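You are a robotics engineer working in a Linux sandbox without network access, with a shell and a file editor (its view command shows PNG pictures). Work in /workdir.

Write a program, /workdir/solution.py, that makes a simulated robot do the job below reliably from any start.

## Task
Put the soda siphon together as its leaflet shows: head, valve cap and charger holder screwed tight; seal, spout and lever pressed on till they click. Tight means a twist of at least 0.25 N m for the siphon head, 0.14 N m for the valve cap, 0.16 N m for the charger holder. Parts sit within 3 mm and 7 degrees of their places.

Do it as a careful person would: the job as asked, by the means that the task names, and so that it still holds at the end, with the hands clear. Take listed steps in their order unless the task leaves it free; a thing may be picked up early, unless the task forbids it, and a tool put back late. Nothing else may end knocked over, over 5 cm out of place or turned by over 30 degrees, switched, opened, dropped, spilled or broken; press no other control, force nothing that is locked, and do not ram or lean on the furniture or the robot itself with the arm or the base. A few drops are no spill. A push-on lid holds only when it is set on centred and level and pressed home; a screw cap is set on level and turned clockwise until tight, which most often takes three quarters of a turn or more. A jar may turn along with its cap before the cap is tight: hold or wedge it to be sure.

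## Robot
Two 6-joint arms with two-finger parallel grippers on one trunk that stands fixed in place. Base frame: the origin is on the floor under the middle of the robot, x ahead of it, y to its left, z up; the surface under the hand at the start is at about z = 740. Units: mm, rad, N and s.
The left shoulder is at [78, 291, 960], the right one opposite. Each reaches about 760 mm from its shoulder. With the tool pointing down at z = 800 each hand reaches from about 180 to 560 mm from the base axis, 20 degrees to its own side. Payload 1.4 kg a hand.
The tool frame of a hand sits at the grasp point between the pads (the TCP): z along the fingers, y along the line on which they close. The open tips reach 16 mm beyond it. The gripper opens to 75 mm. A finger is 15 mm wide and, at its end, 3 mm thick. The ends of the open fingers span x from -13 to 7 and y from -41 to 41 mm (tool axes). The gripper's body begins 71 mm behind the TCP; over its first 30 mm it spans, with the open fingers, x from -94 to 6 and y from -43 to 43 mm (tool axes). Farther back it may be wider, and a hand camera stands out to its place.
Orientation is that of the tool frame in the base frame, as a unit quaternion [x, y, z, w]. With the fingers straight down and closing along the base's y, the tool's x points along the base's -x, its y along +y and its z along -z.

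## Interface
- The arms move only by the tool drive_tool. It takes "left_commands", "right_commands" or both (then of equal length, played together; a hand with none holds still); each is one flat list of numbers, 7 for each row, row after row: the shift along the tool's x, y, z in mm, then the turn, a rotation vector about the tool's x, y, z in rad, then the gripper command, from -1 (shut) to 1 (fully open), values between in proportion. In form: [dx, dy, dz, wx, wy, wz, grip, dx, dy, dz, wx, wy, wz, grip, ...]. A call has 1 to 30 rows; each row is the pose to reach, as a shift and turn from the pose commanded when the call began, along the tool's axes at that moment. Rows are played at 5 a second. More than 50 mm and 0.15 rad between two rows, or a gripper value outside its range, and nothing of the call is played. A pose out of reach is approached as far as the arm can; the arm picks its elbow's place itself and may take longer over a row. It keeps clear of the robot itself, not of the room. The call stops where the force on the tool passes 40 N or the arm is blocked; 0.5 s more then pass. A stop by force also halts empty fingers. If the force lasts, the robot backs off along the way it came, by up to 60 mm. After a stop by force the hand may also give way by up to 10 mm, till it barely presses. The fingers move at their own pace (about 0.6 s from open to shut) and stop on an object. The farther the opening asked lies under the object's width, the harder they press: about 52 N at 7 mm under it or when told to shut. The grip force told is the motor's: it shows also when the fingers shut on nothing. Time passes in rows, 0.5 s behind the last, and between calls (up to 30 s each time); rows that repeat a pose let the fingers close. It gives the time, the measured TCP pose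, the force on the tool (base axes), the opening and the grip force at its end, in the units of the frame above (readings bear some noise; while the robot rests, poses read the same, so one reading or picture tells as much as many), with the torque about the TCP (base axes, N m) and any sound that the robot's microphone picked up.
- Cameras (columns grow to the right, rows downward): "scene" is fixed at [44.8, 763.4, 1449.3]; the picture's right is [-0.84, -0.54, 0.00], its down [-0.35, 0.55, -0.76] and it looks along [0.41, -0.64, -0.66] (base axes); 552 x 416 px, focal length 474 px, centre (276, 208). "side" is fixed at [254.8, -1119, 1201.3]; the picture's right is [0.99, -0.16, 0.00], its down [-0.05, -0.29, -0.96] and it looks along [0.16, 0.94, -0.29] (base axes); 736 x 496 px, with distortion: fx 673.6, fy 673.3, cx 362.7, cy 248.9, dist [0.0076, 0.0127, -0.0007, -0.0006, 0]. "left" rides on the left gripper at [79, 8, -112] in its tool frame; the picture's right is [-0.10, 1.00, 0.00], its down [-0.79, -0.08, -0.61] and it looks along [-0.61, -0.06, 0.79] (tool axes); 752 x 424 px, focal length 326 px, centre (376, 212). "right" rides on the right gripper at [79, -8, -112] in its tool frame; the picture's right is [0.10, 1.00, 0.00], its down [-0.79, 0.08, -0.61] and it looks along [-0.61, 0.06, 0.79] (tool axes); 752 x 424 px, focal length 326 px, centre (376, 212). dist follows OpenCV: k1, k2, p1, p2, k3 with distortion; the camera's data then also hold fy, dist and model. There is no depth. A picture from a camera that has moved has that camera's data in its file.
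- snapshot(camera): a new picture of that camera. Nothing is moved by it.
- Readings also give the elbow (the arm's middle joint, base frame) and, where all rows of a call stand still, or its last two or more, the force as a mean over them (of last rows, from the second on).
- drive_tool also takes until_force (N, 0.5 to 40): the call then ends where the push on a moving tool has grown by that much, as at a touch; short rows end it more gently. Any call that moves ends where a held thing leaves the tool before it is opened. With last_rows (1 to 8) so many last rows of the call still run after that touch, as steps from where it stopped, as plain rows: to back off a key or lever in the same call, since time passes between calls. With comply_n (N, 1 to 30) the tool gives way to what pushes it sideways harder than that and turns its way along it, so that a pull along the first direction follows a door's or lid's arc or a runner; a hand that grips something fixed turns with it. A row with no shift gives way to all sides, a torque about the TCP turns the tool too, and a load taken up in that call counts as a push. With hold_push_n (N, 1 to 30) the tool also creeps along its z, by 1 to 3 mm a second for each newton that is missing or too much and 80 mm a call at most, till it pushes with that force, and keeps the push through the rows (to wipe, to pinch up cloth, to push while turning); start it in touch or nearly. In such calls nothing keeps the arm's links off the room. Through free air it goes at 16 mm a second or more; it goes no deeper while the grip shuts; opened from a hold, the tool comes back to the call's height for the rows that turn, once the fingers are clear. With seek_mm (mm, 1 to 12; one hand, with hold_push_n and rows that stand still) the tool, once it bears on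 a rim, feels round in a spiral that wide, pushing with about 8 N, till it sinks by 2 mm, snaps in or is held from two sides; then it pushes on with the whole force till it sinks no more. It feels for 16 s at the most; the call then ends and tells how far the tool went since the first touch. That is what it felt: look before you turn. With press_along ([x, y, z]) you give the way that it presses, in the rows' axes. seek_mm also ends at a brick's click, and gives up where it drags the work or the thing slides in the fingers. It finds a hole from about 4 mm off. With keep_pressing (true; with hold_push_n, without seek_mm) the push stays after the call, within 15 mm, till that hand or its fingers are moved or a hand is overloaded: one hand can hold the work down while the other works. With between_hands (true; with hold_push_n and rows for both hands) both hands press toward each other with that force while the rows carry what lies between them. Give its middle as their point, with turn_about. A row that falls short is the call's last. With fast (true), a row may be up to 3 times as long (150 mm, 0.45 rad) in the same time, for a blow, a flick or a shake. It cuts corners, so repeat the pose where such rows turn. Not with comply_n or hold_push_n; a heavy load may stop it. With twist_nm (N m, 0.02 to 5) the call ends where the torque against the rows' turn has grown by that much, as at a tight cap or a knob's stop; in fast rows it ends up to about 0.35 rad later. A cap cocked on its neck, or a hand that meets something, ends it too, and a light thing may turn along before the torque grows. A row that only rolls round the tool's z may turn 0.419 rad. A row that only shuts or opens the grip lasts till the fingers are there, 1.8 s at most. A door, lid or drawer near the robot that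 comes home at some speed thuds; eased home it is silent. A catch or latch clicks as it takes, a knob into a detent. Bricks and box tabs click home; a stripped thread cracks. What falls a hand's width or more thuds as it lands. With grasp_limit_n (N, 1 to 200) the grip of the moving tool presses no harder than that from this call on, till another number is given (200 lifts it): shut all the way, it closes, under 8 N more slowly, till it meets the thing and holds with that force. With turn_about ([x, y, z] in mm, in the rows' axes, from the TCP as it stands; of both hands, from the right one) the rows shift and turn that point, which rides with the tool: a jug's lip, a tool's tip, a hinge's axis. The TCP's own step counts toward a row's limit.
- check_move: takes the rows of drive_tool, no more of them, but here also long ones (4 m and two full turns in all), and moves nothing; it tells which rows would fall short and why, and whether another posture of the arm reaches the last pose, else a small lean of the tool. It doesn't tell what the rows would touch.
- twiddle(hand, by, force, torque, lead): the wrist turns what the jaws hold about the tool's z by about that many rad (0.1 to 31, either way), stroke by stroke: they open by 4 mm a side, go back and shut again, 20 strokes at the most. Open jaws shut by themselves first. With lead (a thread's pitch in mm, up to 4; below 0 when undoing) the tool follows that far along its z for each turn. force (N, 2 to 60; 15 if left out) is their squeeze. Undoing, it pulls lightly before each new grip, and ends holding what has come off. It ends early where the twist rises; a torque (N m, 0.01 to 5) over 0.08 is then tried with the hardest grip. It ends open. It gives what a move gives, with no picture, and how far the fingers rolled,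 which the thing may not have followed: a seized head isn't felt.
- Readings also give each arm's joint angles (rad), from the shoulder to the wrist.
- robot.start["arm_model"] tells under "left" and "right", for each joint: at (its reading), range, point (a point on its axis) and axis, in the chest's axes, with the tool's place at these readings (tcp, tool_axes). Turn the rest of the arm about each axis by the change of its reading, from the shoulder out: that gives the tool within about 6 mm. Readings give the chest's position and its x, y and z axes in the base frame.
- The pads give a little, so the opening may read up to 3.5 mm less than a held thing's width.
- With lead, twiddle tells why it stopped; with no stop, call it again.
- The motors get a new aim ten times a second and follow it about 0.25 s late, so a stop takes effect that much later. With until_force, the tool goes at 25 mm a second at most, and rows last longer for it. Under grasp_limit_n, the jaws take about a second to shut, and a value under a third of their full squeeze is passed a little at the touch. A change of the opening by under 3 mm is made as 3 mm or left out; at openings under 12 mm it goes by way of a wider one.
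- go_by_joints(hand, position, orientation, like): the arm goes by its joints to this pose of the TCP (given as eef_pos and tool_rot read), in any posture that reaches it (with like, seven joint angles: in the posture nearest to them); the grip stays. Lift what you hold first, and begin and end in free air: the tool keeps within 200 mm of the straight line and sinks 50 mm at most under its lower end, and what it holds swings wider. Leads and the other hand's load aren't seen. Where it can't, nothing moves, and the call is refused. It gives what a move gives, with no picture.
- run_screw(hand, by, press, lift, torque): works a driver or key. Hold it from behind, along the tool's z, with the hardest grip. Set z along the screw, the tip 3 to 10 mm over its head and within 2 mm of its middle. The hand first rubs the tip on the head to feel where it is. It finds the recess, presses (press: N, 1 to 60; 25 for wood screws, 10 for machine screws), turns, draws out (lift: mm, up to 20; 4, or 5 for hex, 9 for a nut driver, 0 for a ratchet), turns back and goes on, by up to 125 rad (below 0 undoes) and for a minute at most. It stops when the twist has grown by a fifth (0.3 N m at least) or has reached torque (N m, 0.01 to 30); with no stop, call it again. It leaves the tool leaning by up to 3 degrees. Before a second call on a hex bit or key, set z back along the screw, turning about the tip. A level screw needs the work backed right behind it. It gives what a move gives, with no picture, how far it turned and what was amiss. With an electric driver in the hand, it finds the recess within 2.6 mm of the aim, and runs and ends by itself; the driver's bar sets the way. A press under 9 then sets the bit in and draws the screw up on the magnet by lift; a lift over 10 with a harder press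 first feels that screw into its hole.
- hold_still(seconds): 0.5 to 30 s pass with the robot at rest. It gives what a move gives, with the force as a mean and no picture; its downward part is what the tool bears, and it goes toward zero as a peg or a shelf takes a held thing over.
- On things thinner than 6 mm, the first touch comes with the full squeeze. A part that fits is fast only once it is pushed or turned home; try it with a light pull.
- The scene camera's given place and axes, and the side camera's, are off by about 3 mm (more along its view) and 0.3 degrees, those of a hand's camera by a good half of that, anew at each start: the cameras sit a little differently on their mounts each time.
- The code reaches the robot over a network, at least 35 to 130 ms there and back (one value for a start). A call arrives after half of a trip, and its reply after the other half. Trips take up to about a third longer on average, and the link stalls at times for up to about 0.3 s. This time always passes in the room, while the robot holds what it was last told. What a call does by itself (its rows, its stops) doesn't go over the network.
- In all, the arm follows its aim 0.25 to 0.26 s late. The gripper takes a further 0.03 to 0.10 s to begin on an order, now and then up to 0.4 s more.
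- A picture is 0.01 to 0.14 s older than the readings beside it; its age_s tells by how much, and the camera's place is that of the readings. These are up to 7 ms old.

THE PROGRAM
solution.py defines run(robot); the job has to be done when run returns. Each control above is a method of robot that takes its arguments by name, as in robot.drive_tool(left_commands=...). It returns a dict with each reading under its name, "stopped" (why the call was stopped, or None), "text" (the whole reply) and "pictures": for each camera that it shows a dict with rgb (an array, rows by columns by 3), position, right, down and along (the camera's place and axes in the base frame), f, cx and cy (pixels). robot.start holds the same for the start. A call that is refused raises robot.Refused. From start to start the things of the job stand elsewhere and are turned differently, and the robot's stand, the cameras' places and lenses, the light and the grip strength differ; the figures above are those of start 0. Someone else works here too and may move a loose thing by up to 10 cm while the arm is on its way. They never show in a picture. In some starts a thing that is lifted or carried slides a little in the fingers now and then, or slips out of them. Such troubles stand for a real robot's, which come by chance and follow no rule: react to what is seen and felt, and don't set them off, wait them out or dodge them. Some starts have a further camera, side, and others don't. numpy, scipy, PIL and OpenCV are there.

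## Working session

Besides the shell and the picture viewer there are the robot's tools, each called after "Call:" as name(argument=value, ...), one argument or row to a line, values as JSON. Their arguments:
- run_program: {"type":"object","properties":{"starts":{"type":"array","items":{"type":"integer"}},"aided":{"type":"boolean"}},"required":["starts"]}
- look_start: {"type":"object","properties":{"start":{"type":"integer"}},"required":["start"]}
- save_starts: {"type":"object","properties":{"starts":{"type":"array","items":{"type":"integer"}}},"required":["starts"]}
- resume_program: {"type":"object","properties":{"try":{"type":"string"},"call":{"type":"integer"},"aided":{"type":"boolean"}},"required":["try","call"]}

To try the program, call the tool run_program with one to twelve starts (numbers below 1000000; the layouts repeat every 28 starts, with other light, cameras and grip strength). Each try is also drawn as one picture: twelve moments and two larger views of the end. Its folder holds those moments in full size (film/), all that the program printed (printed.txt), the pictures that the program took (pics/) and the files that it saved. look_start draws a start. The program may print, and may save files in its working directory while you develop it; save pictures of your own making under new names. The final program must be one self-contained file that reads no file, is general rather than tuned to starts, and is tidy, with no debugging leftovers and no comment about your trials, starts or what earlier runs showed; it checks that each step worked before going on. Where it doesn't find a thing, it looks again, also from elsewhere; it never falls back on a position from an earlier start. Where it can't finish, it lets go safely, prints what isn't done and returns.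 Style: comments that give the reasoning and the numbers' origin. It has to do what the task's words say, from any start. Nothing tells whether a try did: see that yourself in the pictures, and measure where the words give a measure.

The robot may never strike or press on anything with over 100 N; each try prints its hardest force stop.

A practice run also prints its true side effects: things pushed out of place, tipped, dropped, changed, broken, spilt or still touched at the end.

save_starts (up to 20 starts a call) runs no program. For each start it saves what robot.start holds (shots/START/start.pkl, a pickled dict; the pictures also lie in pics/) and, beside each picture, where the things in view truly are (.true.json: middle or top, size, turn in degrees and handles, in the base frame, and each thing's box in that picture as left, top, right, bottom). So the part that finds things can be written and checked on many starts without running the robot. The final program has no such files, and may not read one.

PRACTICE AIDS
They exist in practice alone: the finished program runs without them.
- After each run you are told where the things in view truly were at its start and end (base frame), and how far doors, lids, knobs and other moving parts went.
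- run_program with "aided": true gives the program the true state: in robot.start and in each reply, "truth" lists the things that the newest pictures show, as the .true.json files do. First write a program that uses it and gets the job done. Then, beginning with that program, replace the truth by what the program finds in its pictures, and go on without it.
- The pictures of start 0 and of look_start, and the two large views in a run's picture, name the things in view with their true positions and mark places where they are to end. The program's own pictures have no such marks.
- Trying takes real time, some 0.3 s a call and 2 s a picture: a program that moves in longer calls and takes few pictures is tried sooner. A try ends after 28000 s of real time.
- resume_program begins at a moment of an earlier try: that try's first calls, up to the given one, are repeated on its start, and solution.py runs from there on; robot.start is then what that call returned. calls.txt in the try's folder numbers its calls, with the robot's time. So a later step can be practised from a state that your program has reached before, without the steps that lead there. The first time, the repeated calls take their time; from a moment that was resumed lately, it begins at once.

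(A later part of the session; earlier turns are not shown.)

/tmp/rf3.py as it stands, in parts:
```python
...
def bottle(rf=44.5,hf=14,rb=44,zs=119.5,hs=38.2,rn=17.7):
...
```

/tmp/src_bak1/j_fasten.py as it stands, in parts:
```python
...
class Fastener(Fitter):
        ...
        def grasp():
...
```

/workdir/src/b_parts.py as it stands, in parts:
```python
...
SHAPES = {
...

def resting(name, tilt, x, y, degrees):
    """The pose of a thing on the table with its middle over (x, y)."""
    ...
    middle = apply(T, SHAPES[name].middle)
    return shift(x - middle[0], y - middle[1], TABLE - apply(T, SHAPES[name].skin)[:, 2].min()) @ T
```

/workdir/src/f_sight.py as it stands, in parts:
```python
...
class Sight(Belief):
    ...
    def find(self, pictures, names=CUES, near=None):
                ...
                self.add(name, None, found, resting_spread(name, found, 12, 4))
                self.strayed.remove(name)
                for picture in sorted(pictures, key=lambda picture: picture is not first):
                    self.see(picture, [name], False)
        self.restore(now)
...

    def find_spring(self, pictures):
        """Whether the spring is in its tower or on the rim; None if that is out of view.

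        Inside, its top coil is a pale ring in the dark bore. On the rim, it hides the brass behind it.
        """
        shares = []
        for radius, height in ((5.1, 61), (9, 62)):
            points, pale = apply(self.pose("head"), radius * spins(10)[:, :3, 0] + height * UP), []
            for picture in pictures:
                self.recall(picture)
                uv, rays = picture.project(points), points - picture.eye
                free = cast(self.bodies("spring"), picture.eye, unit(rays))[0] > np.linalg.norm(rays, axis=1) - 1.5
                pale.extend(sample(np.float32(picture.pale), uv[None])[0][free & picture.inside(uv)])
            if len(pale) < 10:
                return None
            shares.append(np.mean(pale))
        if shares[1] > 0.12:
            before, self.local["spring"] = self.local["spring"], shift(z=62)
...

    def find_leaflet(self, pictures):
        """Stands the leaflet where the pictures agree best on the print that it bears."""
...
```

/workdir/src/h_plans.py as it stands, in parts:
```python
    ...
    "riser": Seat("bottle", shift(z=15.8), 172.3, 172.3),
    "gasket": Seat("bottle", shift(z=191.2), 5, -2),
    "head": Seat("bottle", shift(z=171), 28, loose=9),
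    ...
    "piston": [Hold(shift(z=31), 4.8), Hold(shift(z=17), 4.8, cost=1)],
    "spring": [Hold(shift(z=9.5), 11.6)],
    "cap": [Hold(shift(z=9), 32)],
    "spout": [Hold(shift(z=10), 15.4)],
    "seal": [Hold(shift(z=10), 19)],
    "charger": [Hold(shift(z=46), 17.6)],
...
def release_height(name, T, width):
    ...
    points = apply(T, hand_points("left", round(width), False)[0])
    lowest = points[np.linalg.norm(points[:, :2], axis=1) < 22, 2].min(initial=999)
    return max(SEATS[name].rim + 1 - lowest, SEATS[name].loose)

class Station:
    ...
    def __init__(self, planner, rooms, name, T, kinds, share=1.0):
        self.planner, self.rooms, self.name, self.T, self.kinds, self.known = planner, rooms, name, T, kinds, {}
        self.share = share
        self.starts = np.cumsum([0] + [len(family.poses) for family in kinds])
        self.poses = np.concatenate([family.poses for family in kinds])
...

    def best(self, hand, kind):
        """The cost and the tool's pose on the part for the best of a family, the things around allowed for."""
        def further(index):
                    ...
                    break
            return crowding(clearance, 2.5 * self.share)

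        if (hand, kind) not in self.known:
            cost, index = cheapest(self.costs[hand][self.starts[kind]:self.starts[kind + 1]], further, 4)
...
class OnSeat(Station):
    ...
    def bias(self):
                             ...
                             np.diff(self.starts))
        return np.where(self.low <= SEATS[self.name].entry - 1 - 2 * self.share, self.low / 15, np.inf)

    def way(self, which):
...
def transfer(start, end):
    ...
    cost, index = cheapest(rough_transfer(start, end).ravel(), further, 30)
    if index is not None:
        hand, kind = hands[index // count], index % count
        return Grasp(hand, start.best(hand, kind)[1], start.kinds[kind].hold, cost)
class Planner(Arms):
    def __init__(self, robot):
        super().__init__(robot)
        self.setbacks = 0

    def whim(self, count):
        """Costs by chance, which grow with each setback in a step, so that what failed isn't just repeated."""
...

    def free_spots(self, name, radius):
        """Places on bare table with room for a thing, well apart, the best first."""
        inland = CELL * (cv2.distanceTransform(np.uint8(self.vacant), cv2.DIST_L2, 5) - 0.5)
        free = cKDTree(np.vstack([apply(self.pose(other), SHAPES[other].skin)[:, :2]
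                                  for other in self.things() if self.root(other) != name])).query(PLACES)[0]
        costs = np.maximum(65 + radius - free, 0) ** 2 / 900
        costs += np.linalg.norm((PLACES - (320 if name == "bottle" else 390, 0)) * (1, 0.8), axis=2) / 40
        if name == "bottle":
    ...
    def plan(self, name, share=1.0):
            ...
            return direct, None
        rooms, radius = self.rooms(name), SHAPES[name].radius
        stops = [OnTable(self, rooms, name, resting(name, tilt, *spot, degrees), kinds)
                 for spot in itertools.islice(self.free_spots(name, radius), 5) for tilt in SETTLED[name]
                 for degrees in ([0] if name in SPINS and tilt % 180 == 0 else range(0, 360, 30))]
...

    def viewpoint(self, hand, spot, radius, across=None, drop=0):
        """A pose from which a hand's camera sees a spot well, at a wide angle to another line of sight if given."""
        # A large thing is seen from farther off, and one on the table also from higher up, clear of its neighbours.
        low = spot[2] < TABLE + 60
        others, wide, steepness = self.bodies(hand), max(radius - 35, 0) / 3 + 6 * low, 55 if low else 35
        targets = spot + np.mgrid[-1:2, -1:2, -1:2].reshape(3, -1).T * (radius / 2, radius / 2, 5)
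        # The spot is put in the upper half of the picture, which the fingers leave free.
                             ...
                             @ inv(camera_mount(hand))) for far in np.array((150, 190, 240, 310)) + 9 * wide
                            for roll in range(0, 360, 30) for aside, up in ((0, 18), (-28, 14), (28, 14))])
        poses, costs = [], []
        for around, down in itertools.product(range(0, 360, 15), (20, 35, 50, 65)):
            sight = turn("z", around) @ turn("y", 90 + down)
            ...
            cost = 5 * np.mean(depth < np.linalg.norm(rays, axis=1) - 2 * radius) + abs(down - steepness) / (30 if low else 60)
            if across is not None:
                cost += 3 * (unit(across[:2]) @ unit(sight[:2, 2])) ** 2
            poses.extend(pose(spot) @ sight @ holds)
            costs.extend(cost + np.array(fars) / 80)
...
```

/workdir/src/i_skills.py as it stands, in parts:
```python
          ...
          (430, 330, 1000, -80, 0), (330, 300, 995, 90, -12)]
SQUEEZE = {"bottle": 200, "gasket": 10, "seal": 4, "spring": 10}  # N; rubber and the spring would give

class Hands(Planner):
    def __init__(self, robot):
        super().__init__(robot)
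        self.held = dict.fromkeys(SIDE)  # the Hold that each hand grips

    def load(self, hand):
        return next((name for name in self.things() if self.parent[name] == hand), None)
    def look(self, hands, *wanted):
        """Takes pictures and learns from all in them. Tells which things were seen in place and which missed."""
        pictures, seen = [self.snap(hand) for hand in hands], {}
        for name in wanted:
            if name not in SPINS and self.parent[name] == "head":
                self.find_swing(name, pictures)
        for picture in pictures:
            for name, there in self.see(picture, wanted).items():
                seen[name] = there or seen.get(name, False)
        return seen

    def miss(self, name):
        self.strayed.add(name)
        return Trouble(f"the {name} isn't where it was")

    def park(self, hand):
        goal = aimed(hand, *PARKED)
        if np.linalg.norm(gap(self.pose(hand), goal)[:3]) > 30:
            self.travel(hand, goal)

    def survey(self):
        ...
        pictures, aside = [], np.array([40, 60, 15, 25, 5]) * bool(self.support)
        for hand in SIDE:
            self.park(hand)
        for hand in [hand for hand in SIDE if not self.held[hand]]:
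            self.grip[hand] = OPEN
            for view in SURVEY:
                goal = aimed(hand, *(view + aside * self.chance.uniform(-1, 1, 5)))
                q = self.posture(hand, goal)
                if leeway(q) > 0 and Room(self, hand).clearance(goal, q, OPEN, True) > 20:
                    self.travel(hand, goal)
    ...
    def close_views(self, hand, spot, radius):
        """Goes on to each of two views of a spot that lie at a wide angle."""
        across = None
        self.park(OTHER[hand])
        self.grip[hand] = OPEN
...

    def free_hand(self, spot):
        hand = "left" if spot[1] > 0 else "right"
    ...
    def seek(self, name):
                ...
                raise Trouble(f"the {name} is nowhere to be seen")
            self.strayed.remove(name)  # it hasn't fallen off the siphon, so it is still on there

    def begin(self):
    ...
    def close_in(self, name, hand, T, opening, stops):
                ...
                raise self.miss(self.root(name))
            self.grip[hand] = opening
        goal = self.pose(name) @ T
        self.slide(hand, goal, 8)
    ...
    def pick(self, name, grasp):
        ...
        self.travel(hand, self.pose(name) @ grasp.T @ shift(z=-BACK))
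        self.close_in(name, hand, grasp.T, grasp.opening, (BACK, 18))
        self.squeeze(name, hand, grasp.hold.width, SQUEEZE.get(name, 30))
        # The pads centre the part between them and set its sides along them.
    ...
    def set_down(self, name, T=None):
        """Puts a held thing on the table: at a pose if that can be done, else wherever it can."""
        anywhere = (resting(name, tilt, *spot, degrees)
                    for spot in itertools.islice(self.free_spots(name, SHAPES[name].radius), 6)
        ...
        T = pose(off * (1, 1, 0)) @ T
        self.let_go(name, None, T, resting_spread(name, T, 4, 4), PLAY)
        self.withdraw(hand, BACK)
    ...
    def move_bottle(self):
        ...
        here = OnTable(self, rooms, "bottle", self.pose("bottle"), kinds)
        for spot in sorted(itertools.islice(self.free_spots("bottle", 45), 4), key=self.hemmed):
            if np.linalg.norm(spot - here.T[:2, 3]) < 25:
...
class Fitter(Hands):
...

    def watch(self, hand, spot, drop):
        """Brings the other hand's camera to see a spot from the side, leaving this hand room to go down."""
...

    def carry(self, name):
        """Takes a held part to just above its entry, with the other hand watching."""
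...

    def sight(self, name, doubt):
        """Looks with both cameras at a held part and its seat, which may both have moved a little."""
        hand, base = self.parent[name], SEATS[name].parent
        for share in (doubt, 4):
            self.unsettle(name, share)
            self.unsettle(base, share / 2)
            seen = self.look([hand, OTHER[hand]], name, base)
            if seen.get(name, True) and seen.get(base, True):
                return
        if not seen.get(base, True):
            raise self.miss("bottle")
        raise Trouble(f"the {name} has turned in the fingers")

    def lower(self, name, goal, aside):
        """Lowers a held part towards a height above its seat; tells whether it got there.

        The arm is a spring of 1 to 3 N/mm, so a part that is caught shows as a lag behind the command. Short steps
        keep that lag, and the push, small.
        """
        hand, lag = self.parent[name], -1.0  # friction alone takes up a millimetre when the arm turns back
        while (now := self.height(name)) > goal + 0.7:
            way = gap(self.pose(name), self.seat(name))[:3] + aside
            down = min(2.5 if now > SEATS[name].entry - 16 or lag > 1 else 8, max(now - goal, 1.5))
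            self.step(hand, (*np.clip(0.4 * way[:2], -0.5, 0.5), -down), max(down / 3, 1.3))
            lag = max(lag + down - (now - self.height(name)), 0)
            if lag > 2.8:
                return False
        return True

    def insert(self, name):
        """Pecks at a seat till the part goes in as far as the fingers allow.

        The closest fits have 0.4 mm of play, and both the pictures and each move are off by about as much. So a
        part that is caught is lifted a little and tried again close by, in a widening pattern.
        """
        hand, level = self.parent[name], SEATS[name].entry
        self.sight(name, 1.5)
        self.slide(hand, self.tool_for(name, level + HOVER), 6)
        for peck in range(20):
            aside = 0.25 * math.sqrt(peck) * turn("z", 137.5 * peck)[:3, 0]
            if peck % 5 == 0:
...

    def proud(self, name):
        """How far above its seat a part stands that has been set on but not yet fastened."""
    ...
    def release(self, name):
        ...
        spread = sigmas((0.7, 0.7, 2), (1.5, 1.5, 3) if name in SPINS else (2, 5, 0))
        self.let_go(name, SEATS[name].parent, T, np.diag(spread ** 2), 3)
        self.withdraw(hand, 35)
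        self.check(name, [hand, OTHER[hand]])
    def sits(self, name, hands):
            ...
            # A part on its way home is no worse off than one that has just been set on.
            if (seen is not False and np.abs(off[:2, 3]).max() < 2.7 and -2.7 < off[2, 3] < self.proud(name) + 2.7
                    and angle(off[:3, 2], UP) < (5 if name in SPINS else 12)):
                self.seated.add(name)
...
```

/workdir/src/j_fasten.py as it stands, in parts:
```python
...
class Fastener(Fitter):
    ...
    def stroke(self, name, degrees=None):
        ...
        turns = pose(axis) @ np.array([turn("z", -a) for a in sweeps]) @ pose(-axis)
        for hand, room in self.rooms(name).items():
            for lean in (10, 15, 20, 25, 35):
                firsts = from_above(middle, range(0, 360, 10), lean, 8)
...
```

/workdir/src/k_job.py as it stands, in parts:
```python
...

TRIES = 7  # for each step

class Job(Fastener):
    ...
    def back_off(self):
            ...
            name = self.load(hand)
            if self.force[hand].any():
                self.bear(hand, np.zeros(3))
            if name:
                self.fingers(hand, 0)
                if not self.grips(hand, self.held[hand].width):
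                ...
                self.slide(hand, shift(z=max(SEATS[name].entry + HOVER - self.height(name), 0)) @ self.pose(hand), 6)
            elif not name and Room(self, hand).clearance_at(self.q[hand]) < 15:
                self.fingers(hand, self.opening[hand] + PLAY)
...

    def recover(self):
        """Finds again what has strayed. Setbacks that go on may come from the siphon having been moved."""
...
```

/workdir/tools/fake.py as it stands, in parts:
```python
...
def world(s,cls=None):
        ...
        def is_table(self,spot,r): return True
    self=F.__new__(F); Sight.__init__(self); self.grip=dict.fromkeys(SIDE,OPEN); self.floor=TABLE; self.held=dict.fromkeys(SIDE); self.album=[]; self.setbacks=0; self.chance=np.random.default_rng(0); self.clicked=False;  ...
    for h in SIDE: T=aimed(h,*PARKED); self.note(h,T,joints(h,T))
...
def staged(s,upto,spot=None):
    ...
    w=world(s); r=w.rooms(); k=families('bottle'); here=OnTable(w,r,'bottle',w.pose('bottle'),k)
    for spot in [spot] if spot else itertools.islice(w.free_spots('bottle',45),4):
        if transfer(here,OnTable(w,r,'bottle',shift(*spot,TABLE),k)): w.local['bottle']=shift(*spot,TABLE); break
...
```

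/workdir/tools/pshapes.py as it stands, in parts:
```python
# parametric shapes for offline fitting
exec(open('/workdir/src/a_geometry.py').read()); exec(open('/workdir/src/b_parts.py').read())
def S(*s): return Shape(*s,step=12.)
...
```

View /workdir/view/a.png

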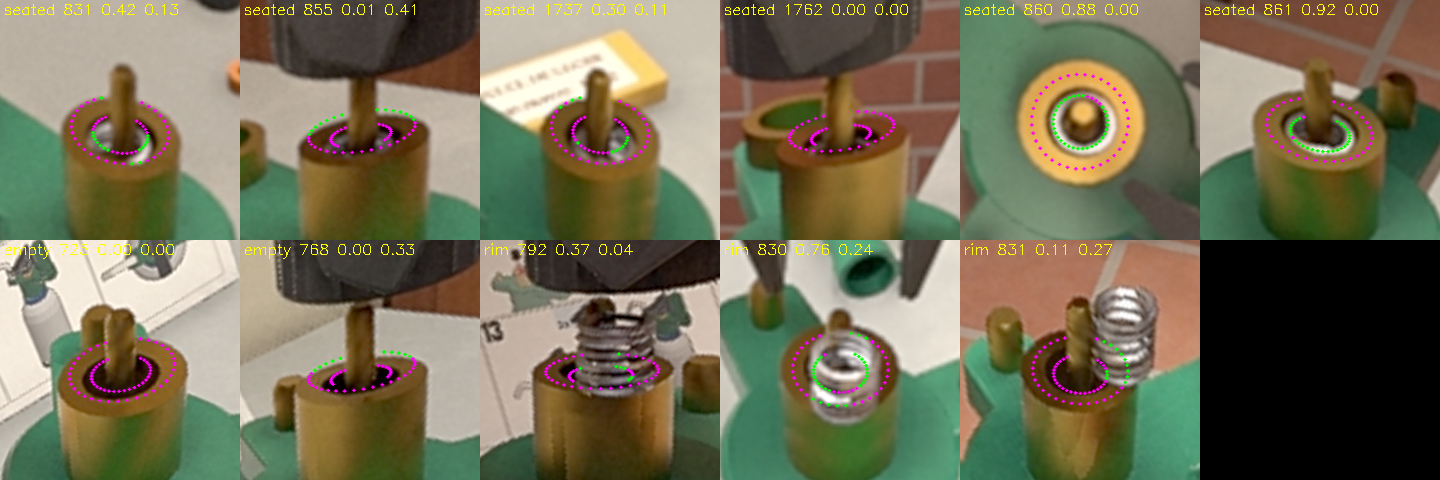

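```bash
cd /workdir && export OPENBLAS_NUM_THREADS=1; cat > /tmp/e3.py <<'E'
exec(open('/workdir/tools/ed.py').read())
between('f_sight.py','        if shares[1] > 0.12:','    def find_leaflet(','''        if shares[0] > 0.3 and shares[1] < 0.12:
            return True
        before, self.local["spring"] = self.local["spring"], shift(z=62)
        fit = max((self.match(picture, "spring", 3)[0] for picture in pictures), key=lambda fit: fit.edges * fit.good)
        if fit.good and fit.edges > 0.68:
            self.add("spring", "head", inv(self.pose("head")) @ fit.T, np.diag(sigmas(2, 3) ** 2))
            return True
        self.local["spring"] = before
        return None if shares[0] > 0.3 else False

''')
sub('f_sight.py','on the rim; None if that is out of view.','on the rim; None if the pictures don\'t tell.')
# ---- plans
sub('h_plans.py','Seat("bottle", shift(z=191.2), 5, -2)','Seat("bottle", shift(z=191.2), 5, -2, 1.5)')
sub('h_plans.py','[Hold(shift(z=9.5), 11.6)]','[Hold(shift(z=12.5), 11.4), Hold(shift(z=15), 11.4)]')
sub('h_plans.py','[Hold(shift(z=10), 19)]','[Hold(shift(z=10), 19), Hold(shift(z=11.7), 19)]')
sub('h_plans.py','''        return np.where(self.low <= SEATS[self.name].entry - 1 - 2 * self.share, self.low / 15, np.inf)
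''','''        # The part has to be well inside its seat's mouth before it is let go.
        seat = SEATS[self.name]
        highest = max((seat.rim if seat.rim > 0 else seat.entry) - 1.5 - 3 * self.share, seat.loose)
        return np.where(self.low <= highest, self.low / 15, np.inf)
''')
sub('h_plans.py','''            return crowding(clearance, 2.5 * self.share)

''','''            cost = crowding(clearance, 2.5 * self.share)
            return cost if np.isinf(cost) else cost + 4 * self.hidden(hand, self.T @ self.poses[self.starts[kind] + index])

''')
sub('h_plans.py','''    def best(self, hand, kind):''','''    def hidden(self, hand, T):
        """Whether something else stands between the hand's camera and its fingertips, which would then work blindly."""
        eye, tips = apply(T @ shift(z=-18), camera_mount(hand)[:3, 3]), apply(T, (0, 0, 8))
        return cast(self.around, eye, unit(tips - eye)[None])[0][0] < math.dist(eye, tips) - 15

    def best(self, hand, kind):''')
sub('h_plans.py','''        self.share = share
''','''        self.share, self.around = share, planner.bodies(name, *SIDE)
''')
between('h_plans.py','        free = cKDTree(np.vstack([apply(self.pose(other)','        costs = np.maximum(65','''        free = cKDTree(np.vstack([apply(self.pose(other), SHAPES[other].skin)[:, :2]
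                                  for other in self.things() if other != name])).query(PLACES)[0]
        radius = 45 if name == "bottle" else SHAPES[name].radius
''')
sub('h_plans.py','def free_spots(self, name, radius):','def free_spots(self, name):')
sub('h_plans.py','rooms, radius = self.rooms(name), SHAPES[name].radius','rooms = self.rooms(name)')
sub('h_plans.py','self.free_spots(name, radius), 5','self.free_spots(name), 5')
sub('h_plans.py','''        others, wide, steepness = self.bodies(hand), max(radius - 35, 0) / 3 + 6 * low, 55 if low else 35
''','''        others, wide, steepness = self.bodies(*SIDE), max(radius - 35, 0) / 3 + 6 * low, 55 if low else 30
        worker = gripper(OTHER[hand], shift(z=-min(drop, 12)) @ self.pose(OTHER[hand]), self.opening[OTHER[hand]])
''')
sub('h_plans.py','((0, 18), (-28, 14), (28, 14))','((0, 14), (-20, 12), (20, 12))')
between('h_plans.py','        for around, down in itertools.product(range(0, 360, 15)','            if across is not None','''        for around, down in itertools.product(range(0, 360, 15), (12, 22, 35, 50, 65)):
            sight = turn("z", around) @ turn("y", 90 + down)
            eye = spot - 200 * sight[:3, 2]
            rays, lengths = unit(targets - eye), np.linalg.norm(targets - eye, axis=1)
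            hidden = (cast(others, eye, rays)[0] < lengths - 2 * radius) | (cast(worker, eye, rays)[0] < lengths)
            cost = 5 * hidden.mean() + abs(down - steepness) / (30 if low else 50)
''')
sub('h_plans.py','''            if across is not None:
                cost += 3 * (unit(across[:2]) @ unit(sight[:2, 2])) ** 2
''','''            cost += sum(2.5 * (unit(line[:2]) @ unit(sight[:2, 2])) ** 2 for line in across)
''')
sub('h_plans.py','across=None, drop=0','across, drop=0')
sub('h_plans.py','at a wide angle to another line of sight if given','at a wide angle to some other lines of sight')
sub('h_plans.py','''        self.setbacks = 0

''','''        self.setbacks = 0

''')
# ---- skills
sub('i_skills.py','SQUEEZE = {"bottle": 200, "gasket": 10','SQUEEZE = {"gasket": 10')
sub('i_skills.py','SQUEEZE.get(name, 30)','SQUEEZE.get(name, 200)')
between('i_skills.py','        pictures, seen = [self.snap(hand) for hand in hands], {}','    def miss(','''        pictures, seen = [self.snap(hand) for hand in hands], {}
        on_head = [name for name in wanted if self.parent[name] == "head"]
        for name in set(on_head) - SPINS:
            self.find_swing(name, pictures)
        for picture in pictures:
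            for name, there in self.see(picture, wanted).items():
                seen[name] = there or seen.get(name, False)
        if "spring" in on_head:
            seen["spring"] = self.find_spring(pictures)
        return seen

''')
sub('i_skills.py','''        self.held = dict.fromkeys(SIDE)  # the Hold that each hand grips
''','''        self.held = dict.fromkeys(SIDE)  # the Hold that each hand grips
        self.presumed = set()  # parts that weren't seen on the siphon, but nowhere else either
''')
sub('i_skills.py','''        if np.linalg.norm(gap(self.pose(hand), goal)[:3]) > 30:
            self.travel(hand, goal)''','''        if np.linalg.norm(gap(self.pose(hand), goal)[:3]) > 30:
            self.travel(hand, goal)''')
sub('i_skills.py','''            self.grip[hand] = OPEN
            for view in SURVEY:''','''            for view in SURVEY:''')
sub('i_skills.py','''                    self.travel(hand, goal)
                    pictures''','''                    self.travel(hand, goal, OPEN)
                    pictures''')
between('i_skills.py','        across = None\n','    def free_hand','''        across = []
        self.park(OTHER[hand])
        for _ in range(2):
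            if (view := self.viewpoint(hand, spot, radius, across)) is not None:
                self.travel(hand, view, OPEN)
                yield
                across = [spot - self.pose(hand + " eye")[:3, 3]]

''')
sub('i_skills.py','''            self.strayed.remove(name)  # it hasn't fallen off the siphon, so it is still on there
''','''            self.strayed.remove(name)
            self.presumed.add(name)
''')
sub('i_skills.py','''            self.grip[hand] = opening
        goal = self.pose(name) @ T''','''            if self.grip[hand] != opening:
                self.fingers(hand, opening)
        goal = self.pose(name) @ T''')
between('i_skills.py','''        self.grip[hand] = OPEN
        self.travel(hand, self.pose(name) @ grasp.T''','        self.close_in(name, hand, grasp.T','''        self.presumed.discard(name)
        near = self.pose(name) @ grasp.T @ shift(z=-BACK)
        roomy = Room(self, hand).clearance(near, self.posture(hand, near), OPEN) > 8
        self.travel(hand, near, OPEN if roomy else grasp.opening)
''')
between('i_skills.py','        anywhere = (resting(','        self.let_go(name, None','''        # Where the fingers reach below it, it has to be let go a little above the table.
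        anywhere = (shift(z=lift) @ resting(name, tilt, *spot, degrees) for lift in (0, 3, 8, 18)
                    for spot in itertools.islice(self.free_spots(name), 5)
                    for tilt in RESTS[name] for degrees in range(0, 360, 360 if name in SPINS and tilt % 180 == 0 else 30))
        aims = (self.aim(OnTable, name, T) for T in itertools.chain([] if T is None else [T], anywhere))
        hand, T = self.parent[name], next((T for T in aims if T is not None), None)
        if T is None:
            raise Trouble(f"the {name} can't be set down")
        self.park(OTHER[hand])
        self.travel(hand, shift(z=25) @ T @ inv(self.local[name]))
        self.unsettle(name)
        self.look([hand], name)
        self.slide(hand, shift(z=4) @ T @ inv(self.local[name]), 8)
        self.step(hand, (lowest(name, T) - 1 - lowest(name, self.pose(name))) * UP, 1.5)
        off = gap(T, self.pose(name))[:3]
        if np.linalg.norm(off) > 15 or lowest(name, self.pose(name)) > lowest(name, T) + 7:
            self.vacant &= np.linalg.norm(PLACES - T[:2, 3], axis=2) > 30
            self.step(hand, 30 * UP)
            raise Trouble(f"the {name} doesn't come down on the table")
        T = shift(*off[:2], TABLE - lowest(name, T)) @ T
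''')
sub('b_parts.py','''def resting(''','''def lowest(name, T):
    return apply(T, SHAPES[name].skin)[:, 2].min()


def resting(''')
sub('b_parts.py','TABLE - apply(T, SHAPES[name].skin)[:, 2].min()) @ T','TABLE - lowest(name, T)) @ T')
sub('h_plans.py','''    lowest = points[np.linalg.norm(points[:, :2], axis=1) < 22, 2].min(initial=999)
    return max(SEATS[name].rim + 1 - lowest''','''    tips = points[np.linalg.norm(points[:, :2], axis=1) < 22, 2].min(initial=999)
    return max(SEATS[name].rim + 1 - tips''')
sub('i_skills.py','self.free_spots("bottle", 45)','self.free_spots("bottle")')
between('i_skills.py','    def watch(','    def carry(','''    def watch(self, hand, spot, drop, anew=False):
        """Brings the other hand's camera to see a spot from the side, leaving this hand room to go down."""
        lines = [spot - self.pose(eye + " eye")[:3, 3] for eye in (SIDE if anew else [hand])]
        view = self.viewpoint(OTHER[hand], spot, 12, lines[:1] + 2 * lines[1:] if hand == "left" else lines[:1] + lines, drop)
        if view is not None:
            self.travel(OTHER[hand], view, OPEN)

''')
between('i_skills.py','    def watch(','    def carry(','''    def watch(self, hand, spot, drop, anew=False):
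        """Brings the other hand's camera to see a spot from the side, leaving this hand room to go down."""
        other = OTHER[hand]
        lines = [spot - self.pose(each + " eye")[:3, 3] for each in [hand] + [other, other] * anew]
        if (view := self.viewpoint(other, spot, 12, lines, drop)) is not None:
            self.travel(other, view, OPEN)

''')
between('i_skills.py','    def sight(','    def proud(','''    def sight(self, name, doubt):
        """Looks with both cameras at a held part and its seat, which may both have moved; tells whether the part shows."""
        hand, base = self.parent[name], SEATS[name].parent
        pictures = [self.snap(hand), self.snap(OTHER[hand])]
        for share in (doubt, 3, 6):
            self.unsettle(name, share)
            self.unsettle(base, share / 2)
            seen = [self.see(picture, (name, base)) for picture in pictures]
            part, seat = ({each.get(thing) for each in seen} - {None} for thing in (name, base))
            if False not in part and seat != {False}:
                break
        if seat == {False}:
            raise self.miss("bottle")
        if part == {False} or angle(self.pose(name)[:3, 2], UP) > 12:
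            raise Trouble(f"the {name} has turned in the fingers")
        return True in part

    def lower(self, name, goal, aside):
        """Lowers a held part towards a height above its seat; tells whether it got there.

        The arm is a spring of 1 to 3 N/mm, so a part that is caught shows as a lag behind the command, as a force,
        or by being pushed aside. Short steps keep all that small: 2 N sideways would tip the bottle.
        """
        hand, entry, lag, forces = self.parent[name], SEATS[name].entry, -1.0, []  # friction takes up the first mm
        while (now := self.height(name)) > goal + 0.6:
            way = (gap(self.pose(name), self.seat(name))[:3] + aside)[:2]
            if np.linalg.norm(way) > 2.5 and len(forces) > 1 and now < entry + 1:
                return False
            down = 1.5 if now > entry - 4 or now < goal + 3 or lag > 1 else 8 if goal + 16 < now < entry - 16 else 2.5
            reply = self.step(hand, (*np.clip(0.45 * way, -1, 1) * (lag < 1), -down), max(down / 3, 1.6))
            lag = max(0.8 * lag + down - (now - self.height(name)), 0)
            forces.append(reply[hand + "_ft_force"][2])
            if lag > 2.3 or (len(forces) > 2 and forces[-1] > np.median(forces[:-1]) + 4):
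                return False
        return True

    def insert(self, name):
        """Pecks at a seat till the part goes in as far as the fingers allow.

        The closest fits have 0.4 mm of play, and both the pictures and each move are off by about as much. So a
        part that is caught is lifted and tried again close by, in a widening pattern and with other views of it.
        """
        hand, seat = self.parent[name], SEATS[name]
        level, shows = seat.entry, self.sight(name, 1.5)
        self.slide(hand, self.tool_for(name, level + HOVER), 6)
        for peck in range(16):
            if peck % 4 == 3 or not shows:
                self.slide(hand, self.tool_for(name, seat.entry + HOVER), 6)
                self.watch(hand, apply(self.seat(name), (0, 0, seat.entry + 3)), self.height(name), True)
                level = seat.entry
            aside = 0.28 * math.sqrt(peck) * turn("z", 137.5 * peck)[:3, 0]
            self.slide(hand, self.tool_for(name, level + 4.5, aside), 4)
            shows = self.sight(name, 0.6 if peck else 0.3)
            if not shows and level == seat.entry:
                continue
            self.slide(hand, self.tool_for(name, level + 4, aside), 4)
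            goal = release_height(name, inv(self.local[name]), self.held[hand].width)
            enough = min(goal + 2, (seat.rim if seat.rim > 0 else seat.entry) - 1)
            if self.lower(name, goal, aside) or self.height(name) < enough:
                # A light part may have been pushed up between the pads instead.
                self.sight(name, 1)
                if self.height(name) < enough and np.linalg.norm(gap(self.pose(name), self.seat(name))[:2]) < 2.7:
                    return
            self.step(hand, 4 * UP, 2)
            level, shows = min(self.height(name) + 8, seat.entry), True
        raise Trouble(f"the {name} doesn't go in")

''')
sub('i_skills.py','''        self.let_go(name, SEATS[name].parent, T, np.diag(spread ** 2), 3)
''','''        room = Room(self, hand)
        roomy = room.clearance(self.pose(hand), self.q[hand], min(self.held[hand].width + 2 * PLAY, OPEN)) > 4
        self.let_go(name, SEATS[name].parent, T, np.diag(spread ** 2), PLAY if roomy else 3)
''')
sub('i_skills.py','''        room = Room(self, hand)
        roomy = room.clearance(self.pose(hand), self.q[hand], min(self.held[hand].width + 2 * PLAY, OPEN)) > 4
''','''        wide = min(self.held[hand].width + 2 * PLAY, OPEN)
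        roomy = Room(self, hand).clearance(self.pose(hand), self.q[hand], wide) > 4
''')
sub('i_skills.py','''            if (seen is not False and np.abs(off[:2, 3]).max() < 2.7 and -2.7 < off[2, 3] < self.proud(name) + 2.7
                    and angle(off[:3, 2], UP) < (5 if name in SPINS else 12)):''','''            if ((seen is not False or name in self.presumed) and np.abs(off[:2, 3]).max() < 2.7
                    and -2.7 < off[2, 3] < self.proud(name) + 2.7 and angle(off[:3, 2], UP) < (5 if name in SPINS else 12)):''')
# ---- fastening
sub('j_fasten.py','''        self.grip[hand] = opening
        self.travel(hand, self.seat(name) @ T @ shift(z=-20))''','''        self.travel(hand, (self.seat if name in SPINS else self.pose)(name) @ T @ shift(z=-20), opening)''')
between('j_fasten.py','''        for hand, room in self.rooms(name).items():
            postures = self.posture(hand, np.array([poses, shift(z=-15)''','            if index is not None:\n                options.append((cost, hand, inv','''        # A part that has swung on its pin is gripped as it stands, and turned back.
        swung = self.pose(name) @ inv(self.seat(name)) if name in self.seated and not hold.round else pose()
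        ways = np.array([shift(z=4) @ poses, swung @ poses, swung @ poses @ shift(z=-25), poses @ shift(z=-25),
                         shift(z=-15) @ poses])
        for hand, room in self.rooms(name).items():
            postures = self.posture(hand, ways)
            # The wrist is soft, so it had best lie on the line of the push.
            wrists = poses[:, :3] @ np.r_[-WRIST_TO_TCP, 1] - middle
            costs = strain(postures, 0.1).max(axis=0) + np.linalg.norm(np.cross(wrists, line), axis=1) / 25
            opening = hold.width + (0 if hold.round else 2 * PLAY)
            cost, index = cheapest(costs + self.whim(len(costs)), lambda k: crowding(min(
                room.clearance(T, q, opening) for T, q in zip(ways[:3, k], postures[:3, k]))), 20)
''')
# ---- job
between('k_job.py','''        for hand in SIDE:
            name = self.load(hand)
            if self.force''','            if self.force','''        # The hand that is more in the clear goes first, as it may be in the other's way.
        clearances = {hand: Room(self, hand, OTHER[hand]).clearance_at(self.q[hand]) for hand in SIDE}
        for hand in sorted(SIDE, key=lambda hand: (bool(self.load(hand)), -clearances[hand])):
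            name = self.load(hand)
''')
between('k_job.py','            elif not name and Room(self','    def recover','''            elif not name and clearances[hand] < 15:
                self.fingers(hand, self.opening[hand] + PLAY)
                self.withdraw(hand, BACK)
            elif not name:
                self.park(hand)

''')
between('k_job.py','''        # The hand that is more in the clear goes first''','            if name:\n                self.fingers(hand, 0)','''        for hand in SIDE:
            if self.force[hand].any():
                self.bear(hand, np.zeros(3))
        # An empty hand that is in the clear goes first, as it may be in the other's way.
        clearances = {hand: Room(self, hand, OTHER[hand]).clearance_at(self.q[hand]) for hand in SIDE}
        for hand in sorted(SIDE, key=lambda hand: (bool(self.load(hand)), -clearances[hand])):
            name = self.load(hand)
''')
sub('k_job.py','''            self.grip[hand] = OPEN
            self.park(hand)''','''            self.park(hand)''')
sub('k_job.py','TRIES = 7 ','TRIES = 10 ')
E
python /tmp/e3.py && sed -i "s/w.free_spots('bottle',45)/w.free_spots('bottle')/; s/self.seated=set();/self.seated=set(); self.presumed=set();/" tools/fake.py && sed -n '/def back_off/,/def recover/p' src/k_job.py && cat tools/t_plan.py && python /tmp/t2.py | head -12
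```

```text
    def back_off(self):
        """Ends any push, and takes the hands out of the work."""
        for hand in SIDE:
            if self.force[hand].any():
                self.bear(hand, np.zeros(3))
        # An empty hand that is in the clear goes first, as it may be in the other's way.
        clearances = {hand: Room(self, hand, OTHER[hand]).clearance_at(self.q[hand]) for hand in SIDE}
        for hand in sorted(SIDE, key=lambda hand: (bool(self.load(hand)), -clearances[hand])):
            name = self.load(hand)
            if name:
                self.fingers(hand, 0)
                if not self.grips(hand, self.held[hand].width):
                    T = resting(name, RESTS[name][0], *self.pose(name)[:2, 3], 0)
                    self.add(name, None, T, resting_spread(name, T, 5, 5))
                    self.strayed.add(name)
                    self.held[hand] = name = None
            if name in SEATS and np.linalg.norm(gap(self.pose(name), self.seat(name))[:2]) < 15:
                self.slide(hand, shift(z=max(SEATS[name].entry + HOVER - self.height(name), 0)) @ self.pose(hand), 6)
            elif not name and clearances[hand] < 15:
                self.fingers(hand, self.opening[hand] + PLAY)
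                self.withdraw(hand, BACK)
            elif not name:
                self.park(hand)

    def recover(self):
exec(open('/workdir/tools/fake.py').read())
EDGE={0:230,1:280,2:280,4:320,5:220,6:270,7:310,9:270,10:270,11:370,12:270,15:220,16:220,17:220}
for s in map(int,sys.argv[1:]):
    w=world(s); t0=time.time(); out=[]
    near=min(w.pose(m)[0,3] for m in w.things()); w.vacant=PLACES[...,0]>EDGE.get(s,max(near-70,200))
    def ts(d): w.local['bottle']=w.local['bottle']@turn('z',-d); out.append(f'turn{d}')
    def pick(m,g): out.append(f'{m[:3]} {g.hand[0]}{g.cost:.1f}/{angle(g.T[:3,2],-UP):.0f}')
    def down(m,T): w.local[m]=T; out[-1]+=f'>{T[:2,3].round()}'
    w.turn_siphon,w.pick,w.set_down=ts,pick,down
    w.move_bottle()
    for m in SEATS:
        if m not in w.parent: out.append(m+' ?'); w.add(m,SEATS[m].parent,SEATS[m].T,np.zeros((6,6))); continue
        t1=time.time(); w.orient(m)
        try: w.fetch(m)
        except Trouble as e: out.append(m+' NONE'); w.strayed.clear()
        w.add(m,SEATS[m].parent,SEATS[m].T@(turn('z',-90) if m=='head' else pose()),np.zeros((6,6))); w.seated.add(m)
        if m in THREADS or m in CLICKS: out[-1]+=f' e{w.effort(m):.1f}'
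        out[-1]+=(f' ({time.time()-t1:.0f}s)' if time.time()-t1>25 else ''); w.done.append(m)
    print(s,' | '.join(out),round(time.time()-t0),flush=True)
seated 042_start2818 831 None 47.5 rim fit 0.31 51
seated 042_start2818 855 False 47.5 rim fit 0.44 22
seated 042_start2820 1737 False 47.5 rim fit 0.48 45
seated 042_start2820 1762 False 47.5 rim fit 0.02 9
seated 045_start2890 860 True 47.5 rim fit 0.90 55
seated 045_start2890 861 True 47.5 rim fit 0.53 58
empty 042_start2861 725 False 47.5 rim fit 0.48 71
empty 042_start2861 768 False 47.5 rim fit 0.30 20
rim 045_start2891 792 True 47.5 rim fit 0.84 44
rim 045_start2893 830 None 47.5 rim fit 0.61 53
rim 045_start2893 831 True 62.693065297532144 rim fit 0.88 59
```

```bash
cd /workdir && export OPENBLAS_NUM_THREADS=1; cat > /tmp/e4.py <<'E'
exec(open('/workdir/tools/ed.py').read())
between('f_sight.py','    def find_spring(','        if shares[0] > 0.3 and','''    def find_spring(self, pictures):
        """Whether the spring shows in its tower, or on the tower's rim.

        Inside, its top coil is a pale ring in the dark bore, if seen from above. On the rim, it hides the brass.
        """
        shares = []
        for radius, height in ((5.1, 61), (9, 62)):
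            points, pale = apply(self.pose("head"), radius * spins(10)[:, :3, 0] + height * UP), []
            for picture in pictures:
                self.recall(picture)
                uv, rays = picture.project(points), unit(points - picture.eye)
                hit = cast(self.bodies("spring"), picture.eye, rays)[0] < math.dist(points[0], picture.eye) - 0
                free = cast(self.bodies("spring"), picture.eye, rays)[0] > np.linalg.norm(points - picture.eye, axis=1) - 1.5
                pale.extend(sample(np.float32(picture.pale), uv[None])[0][free & picture.inside(uv) & (rays[:, 2] < -0.42)])
            shares.append(sum(pale) / max(len(pale), 10))
''')
sub('f_sight.py','''                hit = cast(self.bodies("spring"), picture.eye, rays)[0] < math.dist(points[0], picture.eye) - 0
''','')
sub('f_sight.py','        return None if shares[0] > 0.3 else False','        return shares[0] > 0.5')
E
python /tmp/e4.py; cat > tools/t_dry.py <<'E'
# dry run of the whole job with perfect arms and no pictures: finds exceptions, missing plans and routes
exec(open('/workdir/tools/fake.py').read())
import traceback
EDGE={0:230,1:280,2:280,4:320,5:220,6:270,7:310,9:270,10:270,11:370,12:270,15:220,16:220,17:220}
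class Fake:
    class Refused(Exception): pass
    def __init__(s,w): s.w=w; s.T={h:w.read[h] for h in SIDE}; s.g=dict.fromkeys(SIDE,75.); s.t=0; s.n=0; s.width=0; s.turned=0; s.catch=0; s.cmd=dict(s.T); s.push=False
    def drive_tool(s,**kw):
        h='left' if 'left_commands' in kw else 'right'; rows=np.reshape(kw[h+'_commands'],(-1,7)); s.n+=1; s.t+=len(rows)/5+.7; stop=None; text=''
        assert len(rows)<=30; P=[pose()]+[pose(r[:3],rot(r[3:6])) for r in rows]
        for a,b in zip(P,P[1:]):
            d=gap(a,b)
            if np.linalg.norm(d[:3])>50 or np.linalg.norm(d[3:])>.15: raise s.Refused(f'row too long {d}')
        if not(s.w.force[h].any() or s.push): 
            for p in P:
                if leeway(joints(h,s.T[h]@p))<-.05: print('   beyond limits',joints(h,s.T[h]@p)); break
        if not s.push: s.T[h]=s.T[h]@P[-1]
        want=(rows[-1,6]+1)*37.5; s.g[h]=want if want>1 else s.width-1
        if 'twist_nm' in kw:
            s.turned+=1
            if s.turned%7==0: stop='twist'
        r=dict(stopped=stop,text=text,time_s=s.t,heard='snap' if s.push and s.w.force[h][2]<-15 else '')
        for k in SIDE:
            r.update({k+'_eef_pos':s.T[k][:3,3],k+'_tool_rot':Rotation.from_matrix(s.T[k][:3,:3]).as_quat(),k+'_joint angles':np.insert(joints(k,s.T[k]),2,0),k+'_gripper_width':s.g[k],k+'_ft_force':np.zeros(3),k+'_ft_torque':np.array([0,0,.7])})
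        return r
class Dry(Job):
    def look(s,hands,*wanted): s.robot.n+=len(hands); return dict.fromkeys(wanted,True)
    def snap(s,h): s.robot.n+=1
    def see(s,p,wanted,others=True): return dict.fromkeys(wanted,True)
    def squeeze(s,name,hand,width,force): s.robot.width=width; super().squeeze(name,hand,width,force)
    def bear(s,h,f):
        s.robot.push=True; r=super().bear(h,f); s.robot.push=False; return r
    def lower(s,name,goal,aside):
        s.robot.catch+=1
        if s.robot.catch<=CATCH: super().lower(name,SEATS[name].entry,aside); return False
        s.robot.catch=0; return super().lower(name,goal,aside)
    def pick(s,m,g): s.out.append(f'{m[:3]} {g.hand[0]}{g.cost:.1f}/{angle(g.T[:3,2],-UP):.0f}'); super().pick(m,g)
    def turn_siphon(s,d): s.out.append(f'turn{d}'); super().turn_siphon(d)
    def recover(s): s.strayed.clear()
    def viewpoint(s,*a):
        v=super().viewpoint(*a)
        if v is None: s.out.append('NOVIEW')
        return v
    def screw(s,m):
        s.robot.turned=0; super().screw(m)
    def tighten(s,h,mid,tq):
        for m in THREADS:
            if m in s.seated and m not in s.done: s.local[m]=s.local[m]@shift(z=-s.height(m))
        return super().tighten(h,mid,tq)
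CATCH=int(sys.argv[1])
for n in map(int,sys.argv[2:]):
    w=world(n,Dry); t0=time.time(); w.out=[]; w.force={h:np.zeros(3) for h in SIDE}
    for h in SIDE: w.errors[h][:]=0
    near=min(w.pose(m)[0,3] for m in w.things()); w.vacant=PLACES[...,0]>EDGE.get(n,max(near-70,200)); w.robot=Fake(w); TRIES=3
    try:
        w.attempt(w.move_bottle); w.out[-1:]=[f'{x}>{w.pose("bottle")[:2,3].round()}' for x in w.out[-1:]]
        for m in SEATS:
            w.clicked=False
            try:
                if m not in w.parent: raise Trouble('?')
                w.attempt(w.mount,m)
            except Trouble as e:
                w.out.append(m.upper()+' FAILED'); w.add(m,SEATS[m].parent,SEATS[m].T,np.zeros((6,6))); w.seated.add(m); w.done.append(m); w.held=dict.fromkeys(SIDE); w.strayed.clear()
        w.attempt(w.finish)
    except Exception: traceback.print_exc()
    print(n,' | '.join(w.out),f'cpu {time.time()-t0:.0f} robot {w.robot.t:.0f} calls {w.robot.n}',flush=True)
E
(timeout 570 python tools/t_dry.py 4 2 > /tmp/d2.txt 2>&1 &) ; timeout 570 python tools/t_dry.py 0 0 3 2>&1 | tail -30; cat /tmp/d2.txt
```

```text
Setback: no hand can get at the seal.
Setback: no hand can get at the seal.
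Setback: no hand can get at the seal.
Setback: there is no clear way for the right arm.
Setback: there is no clear way for the right arm.
Setback: there is no clear way for the left arm.
0 bot l1.1/20>[390. 150.] | col l2.3/10 | sle l2.9/70 | ris l2.4/130 | ris l2.9/60 | gas l3.1/10 | hea l2.9/30 | pis r3.1/40 | spr l3.8/30 | cap l2.6/30 | spo l5.3/80 | sea r4.6/50 | SEAL FAILED | cha l1.4/40 | hol r2.1/90 | lev r2.1/90 cpu 176 robot 1520 calls 960
Setback: no hand can get at the seal.
Setback: no hand can get at the seal.
Setback: no hand can get at the seal.
Setback: there is no clear way for the right arm.
Setback: there is no clear way for the right arm.
Setback: the lever doesn't come to lie as it should.
Setback: there is no clear way for the left arm.
Setback: there is no clear way for the left arm.
3 bot l1.5/30>[300. -80.] | col l2.4/20 | sle l2.5/20 | ris l2.9/70 | gas l7.7/40 | hea l2.9/20 | pis l3.2/50 | spr r3.7/20 | cap r2.4/20 | spo l3.6/80 | spo l4.1/80 | sea r4.0/20 | SEAL FAILED | cha l1.0/30 | cha r1.3/20 | hol r4.5/130 | hol l1.5/90 | lev r4.4/90 | lev l0.8/90 | lev l0.8/90 | turn90 | lev l2.6/90 | LEVER FAILED cpu 228 robot 1634 calls 1041
Setback: there is no clear way for the left arm.
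Setback: there is no clear way for the left arm.
Setback: no hand can get at the seal.
Setback: no hand can get at the seal.
Setback: no hand can get at the seal.
2 bot l0.9/10>[350. 160.] | col l2.6/20 | sle l2.5/20 | ris l4.2/130 | ris l2.9/60 | gas l3.0/10 | hea r3.4/50 | hea l2.8/20 | pis l3.0/40 | spr l3.7/20 | cap l2.6/30 | spo l1.5/80 | spo r5.0/80 | sea r4.1/30 | SEAL FAILED | cha l0.9/20 | hol r3.2/90 | turn120 | lev r0.8/90 | lev r2.1/90 cpu 200 robot 2152 calls 1500
```

```bash
cd /workdir && export OPENBLAS_NUM_THREADS=1; cat > /tmp/e5.py <<'E'
exec(open('/workdir/tools/ed.py').read())
between('j_fasten.py','        ways = np.array([shift(z=4) @ poses','        for hand, room in self.rooms(name).items():\n            postures = self.posture(hand, ways)','''        above, met = shift(z=4) @ poses, shift(z=4) @ swung @ poses
        ways = np.array([above, met, met @ shift(z=-20), above @ shift(z=-20), shift(z=-15) @ poses])
''')
E
python /tmp/e5.py; python - <<'E'
s=open('/workdir/tools/t_dry.py').read()
s=s.replace("CATCH=int","""_route=Room.route
def route(s,a,b):
    try: return _route(s,a,b)
    except Trouble:
        print('   route',s.hand,[x.name for x in traceback.extract_stack()][-6:-2],a,b,'clear',round(s.clearance_at(a),1),round(s.clearance_at(b),1),'out',outreach(a).round(),outreach(b).round(),chain(s.hand,a)[0][:3,3],chain(s.hand,b)[0][:3,3])
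        w=s.sight; pickle.dump((0,{k:v for k,v in w.__dict__.items() if k not in('robot','last','chance','held')}|dict(held=dict.fromkeys(SIDE),ab=(s.hand,a,b))),open(f'/tmp/route{n}.pkl','wb')); raise
Room.route=route
CATCH=int""")
open('/workdir/tools/t_dry.py','w').write(s)
E
(timeout 570 python tools/t_dry.py 4 2 > /tmp/d2.txt 2>&1 &) ; timeout 570 python tools/t_dry.py 0 0 3 2>&1 | tail -30; cat /tmp/d2.txt
```

```text
   route right ['screw', 'screw', 'reach', 'park'] [ 1.25  0.58  1.78 -0.79  2.48 -0.  ] [-0.5  -0.04  1.65  1.29  1.58  0.03] clear 19.1 50.0 out 454.0 275.0 [ 359.68  186.44 1005.5 ] [ 300. -430. 1030.]
Setback: there is no clear way for the right arm.
   route left ['attempt', 'mount', 'carry', 'watch'] [-0.5  -0.04  1.65  1.29  1.58  0.03] [ 0.66 -0.38  2.3   0.39  2.09  0.53] clear 50.0 12.5 out 275.0 228.0 [ 300.  430. 1030.] [348.83 155.65 995.77]
Setback: there is no clear way for the left arm.
   route left ['attempt', 'mount', 'carry', 'watch'] [-0.5  -0.04  1.65  1.29  1.58  0.03] [ 0.66 -0.38  2.3   0.39  2.09  0.53] clear 50.0 12.5 out 275.0 228.0 [ 300.  430. 1030.] [348.83 155.65 995.77]
Setback: there is no clear way for the left arm.
0 bot l1.1/20>[390. 150.] | col l2.3/10 | sle l2.9/70 | ris l2.4/130 | ris l2.9/60 | gas l3.1/10 | hea l2.9/30 | pis r3.1/40 | spr l3.8/30 | cap l2.6/30 | spo l5.3/80 | sea r4.6/50 | cha l1.4/40 | hol r2.1/90 | lev r2.1/90 | lev r2.6/90 cpu 159 robot 1621 calls 1014
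   route right ['attempt', 'mount', 'carry', 'watch'] [-0.5  -0.04  1.65  1.29  1.58  0.03] [ 1.33 -0.04  2.46 -0.25  2.54 -1.85] clear 50.0 18.6 out 275.0 278.0 [ 300. -430. 1030.] [ 296.4   -14.51 1014.66]
Setback: there is no clear way for the right arm.
   route right ['attempt', 'mount', 'carry', 'watch'] [-0.5  -0.04  1.65  1.29  1.58  0.03] [ 1.33 -0.04  2.46 -0.25  2.54 -1.85] clear 50.0 18.6 out 275.0 278.0 [ 300. -430. 1030.] [ 296.4   -14.51 1014.66]
Setback: there is no clear way for the right arm.
Setback: the lever doesn't come to lie as it should.
   route left ['mount', 'press', 'reach', 'park'] [ 1.27  0.16  2.77 -1.36  1.79 -1.57] [-0.5  -0.04  1.65  1.29  1.58  0.03] clear 18.8 50.0 out 247.0 275.0 [252.81 -58.53 994.1 ] [ 300.  430. 1030.]
Setback: there is no clear way for the left arm.
   route left ['<module>', 'attempt', 'back_off', 'park'] [ 1.27  0.16  2.77 -1.36  1.79 -1.57] [-0.5  -0.04  1.65  1.29  1.58  0.03] clear 18.8 50.0 out 247.0 275.0 [252.81 -58.53 994.1 ] [ 300.  430. 1030.]
Setback: there is no clear way for the left arm.
3 bot l1.5/30>[300. -80.] | col l2.4/20 | sle l2.5/20 | ris l2.9/70 | gas l7.7/40 | hea l2.9/20 | pis l3.2/50 | spr r3.7/20 | cap r2.4/20 | spo l3.6/80 | spo l4.1/80 | sea r4.0/20 | cha l1.0/30 | cha l1.6/30 | hol r4.5/130 | hol l1.5/90 | lev r4.4/90 | lev l0.8/90 | lev l0.8/90 | turn90 | lev l2.6/90 | LEVER FAILED cpu 165 robot 1652 calls 1059
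   route left ['attempt', 'mount', 'carry', 'watch'] [-0.5  -0.04  1.65  1.29  1.58  0.03] [ 1.23  0.09  2.5   0.39  2.68 -0.41] clear 50.0 26.9 out 275.0 236.0 [ 300.  430. 1030.] [275.97 157.83 908.79]
Setback: there is no clear way for the left arm.
   route left ['attempt', 'mount', 'carry', 'watch'] [-0.5  -0.04  1.65  1.29  1.58  0.03] [ 1.23  0.09  2.5   0.39  2.68 -0.41] clear 50.0 26.9 out 275.0 236.0 [ 300.  430. 1030.] [275.97 157.83 908.79]
Setback: there is no clear way for the left arm.
2 bot l0.9/10>[350. 160.] | col l2.6/20 | sle l2.5/20 | ris l4.2/130 | ris l2.9/60 | gas l3.0/10 | hea r3.4/50 | hea l2.8/20 | pis l3.0/40 | spr l3.7/20 | cap l2.6/30 | spo l1.5/80 | spo r5.0/80 | sea r4.1/30 | cha l0.9/20 | hol r3.2/90 | turn120 | lev r0.8/90 | lev r2.1/90 cpu 154 robot 2175 calls 1520
```

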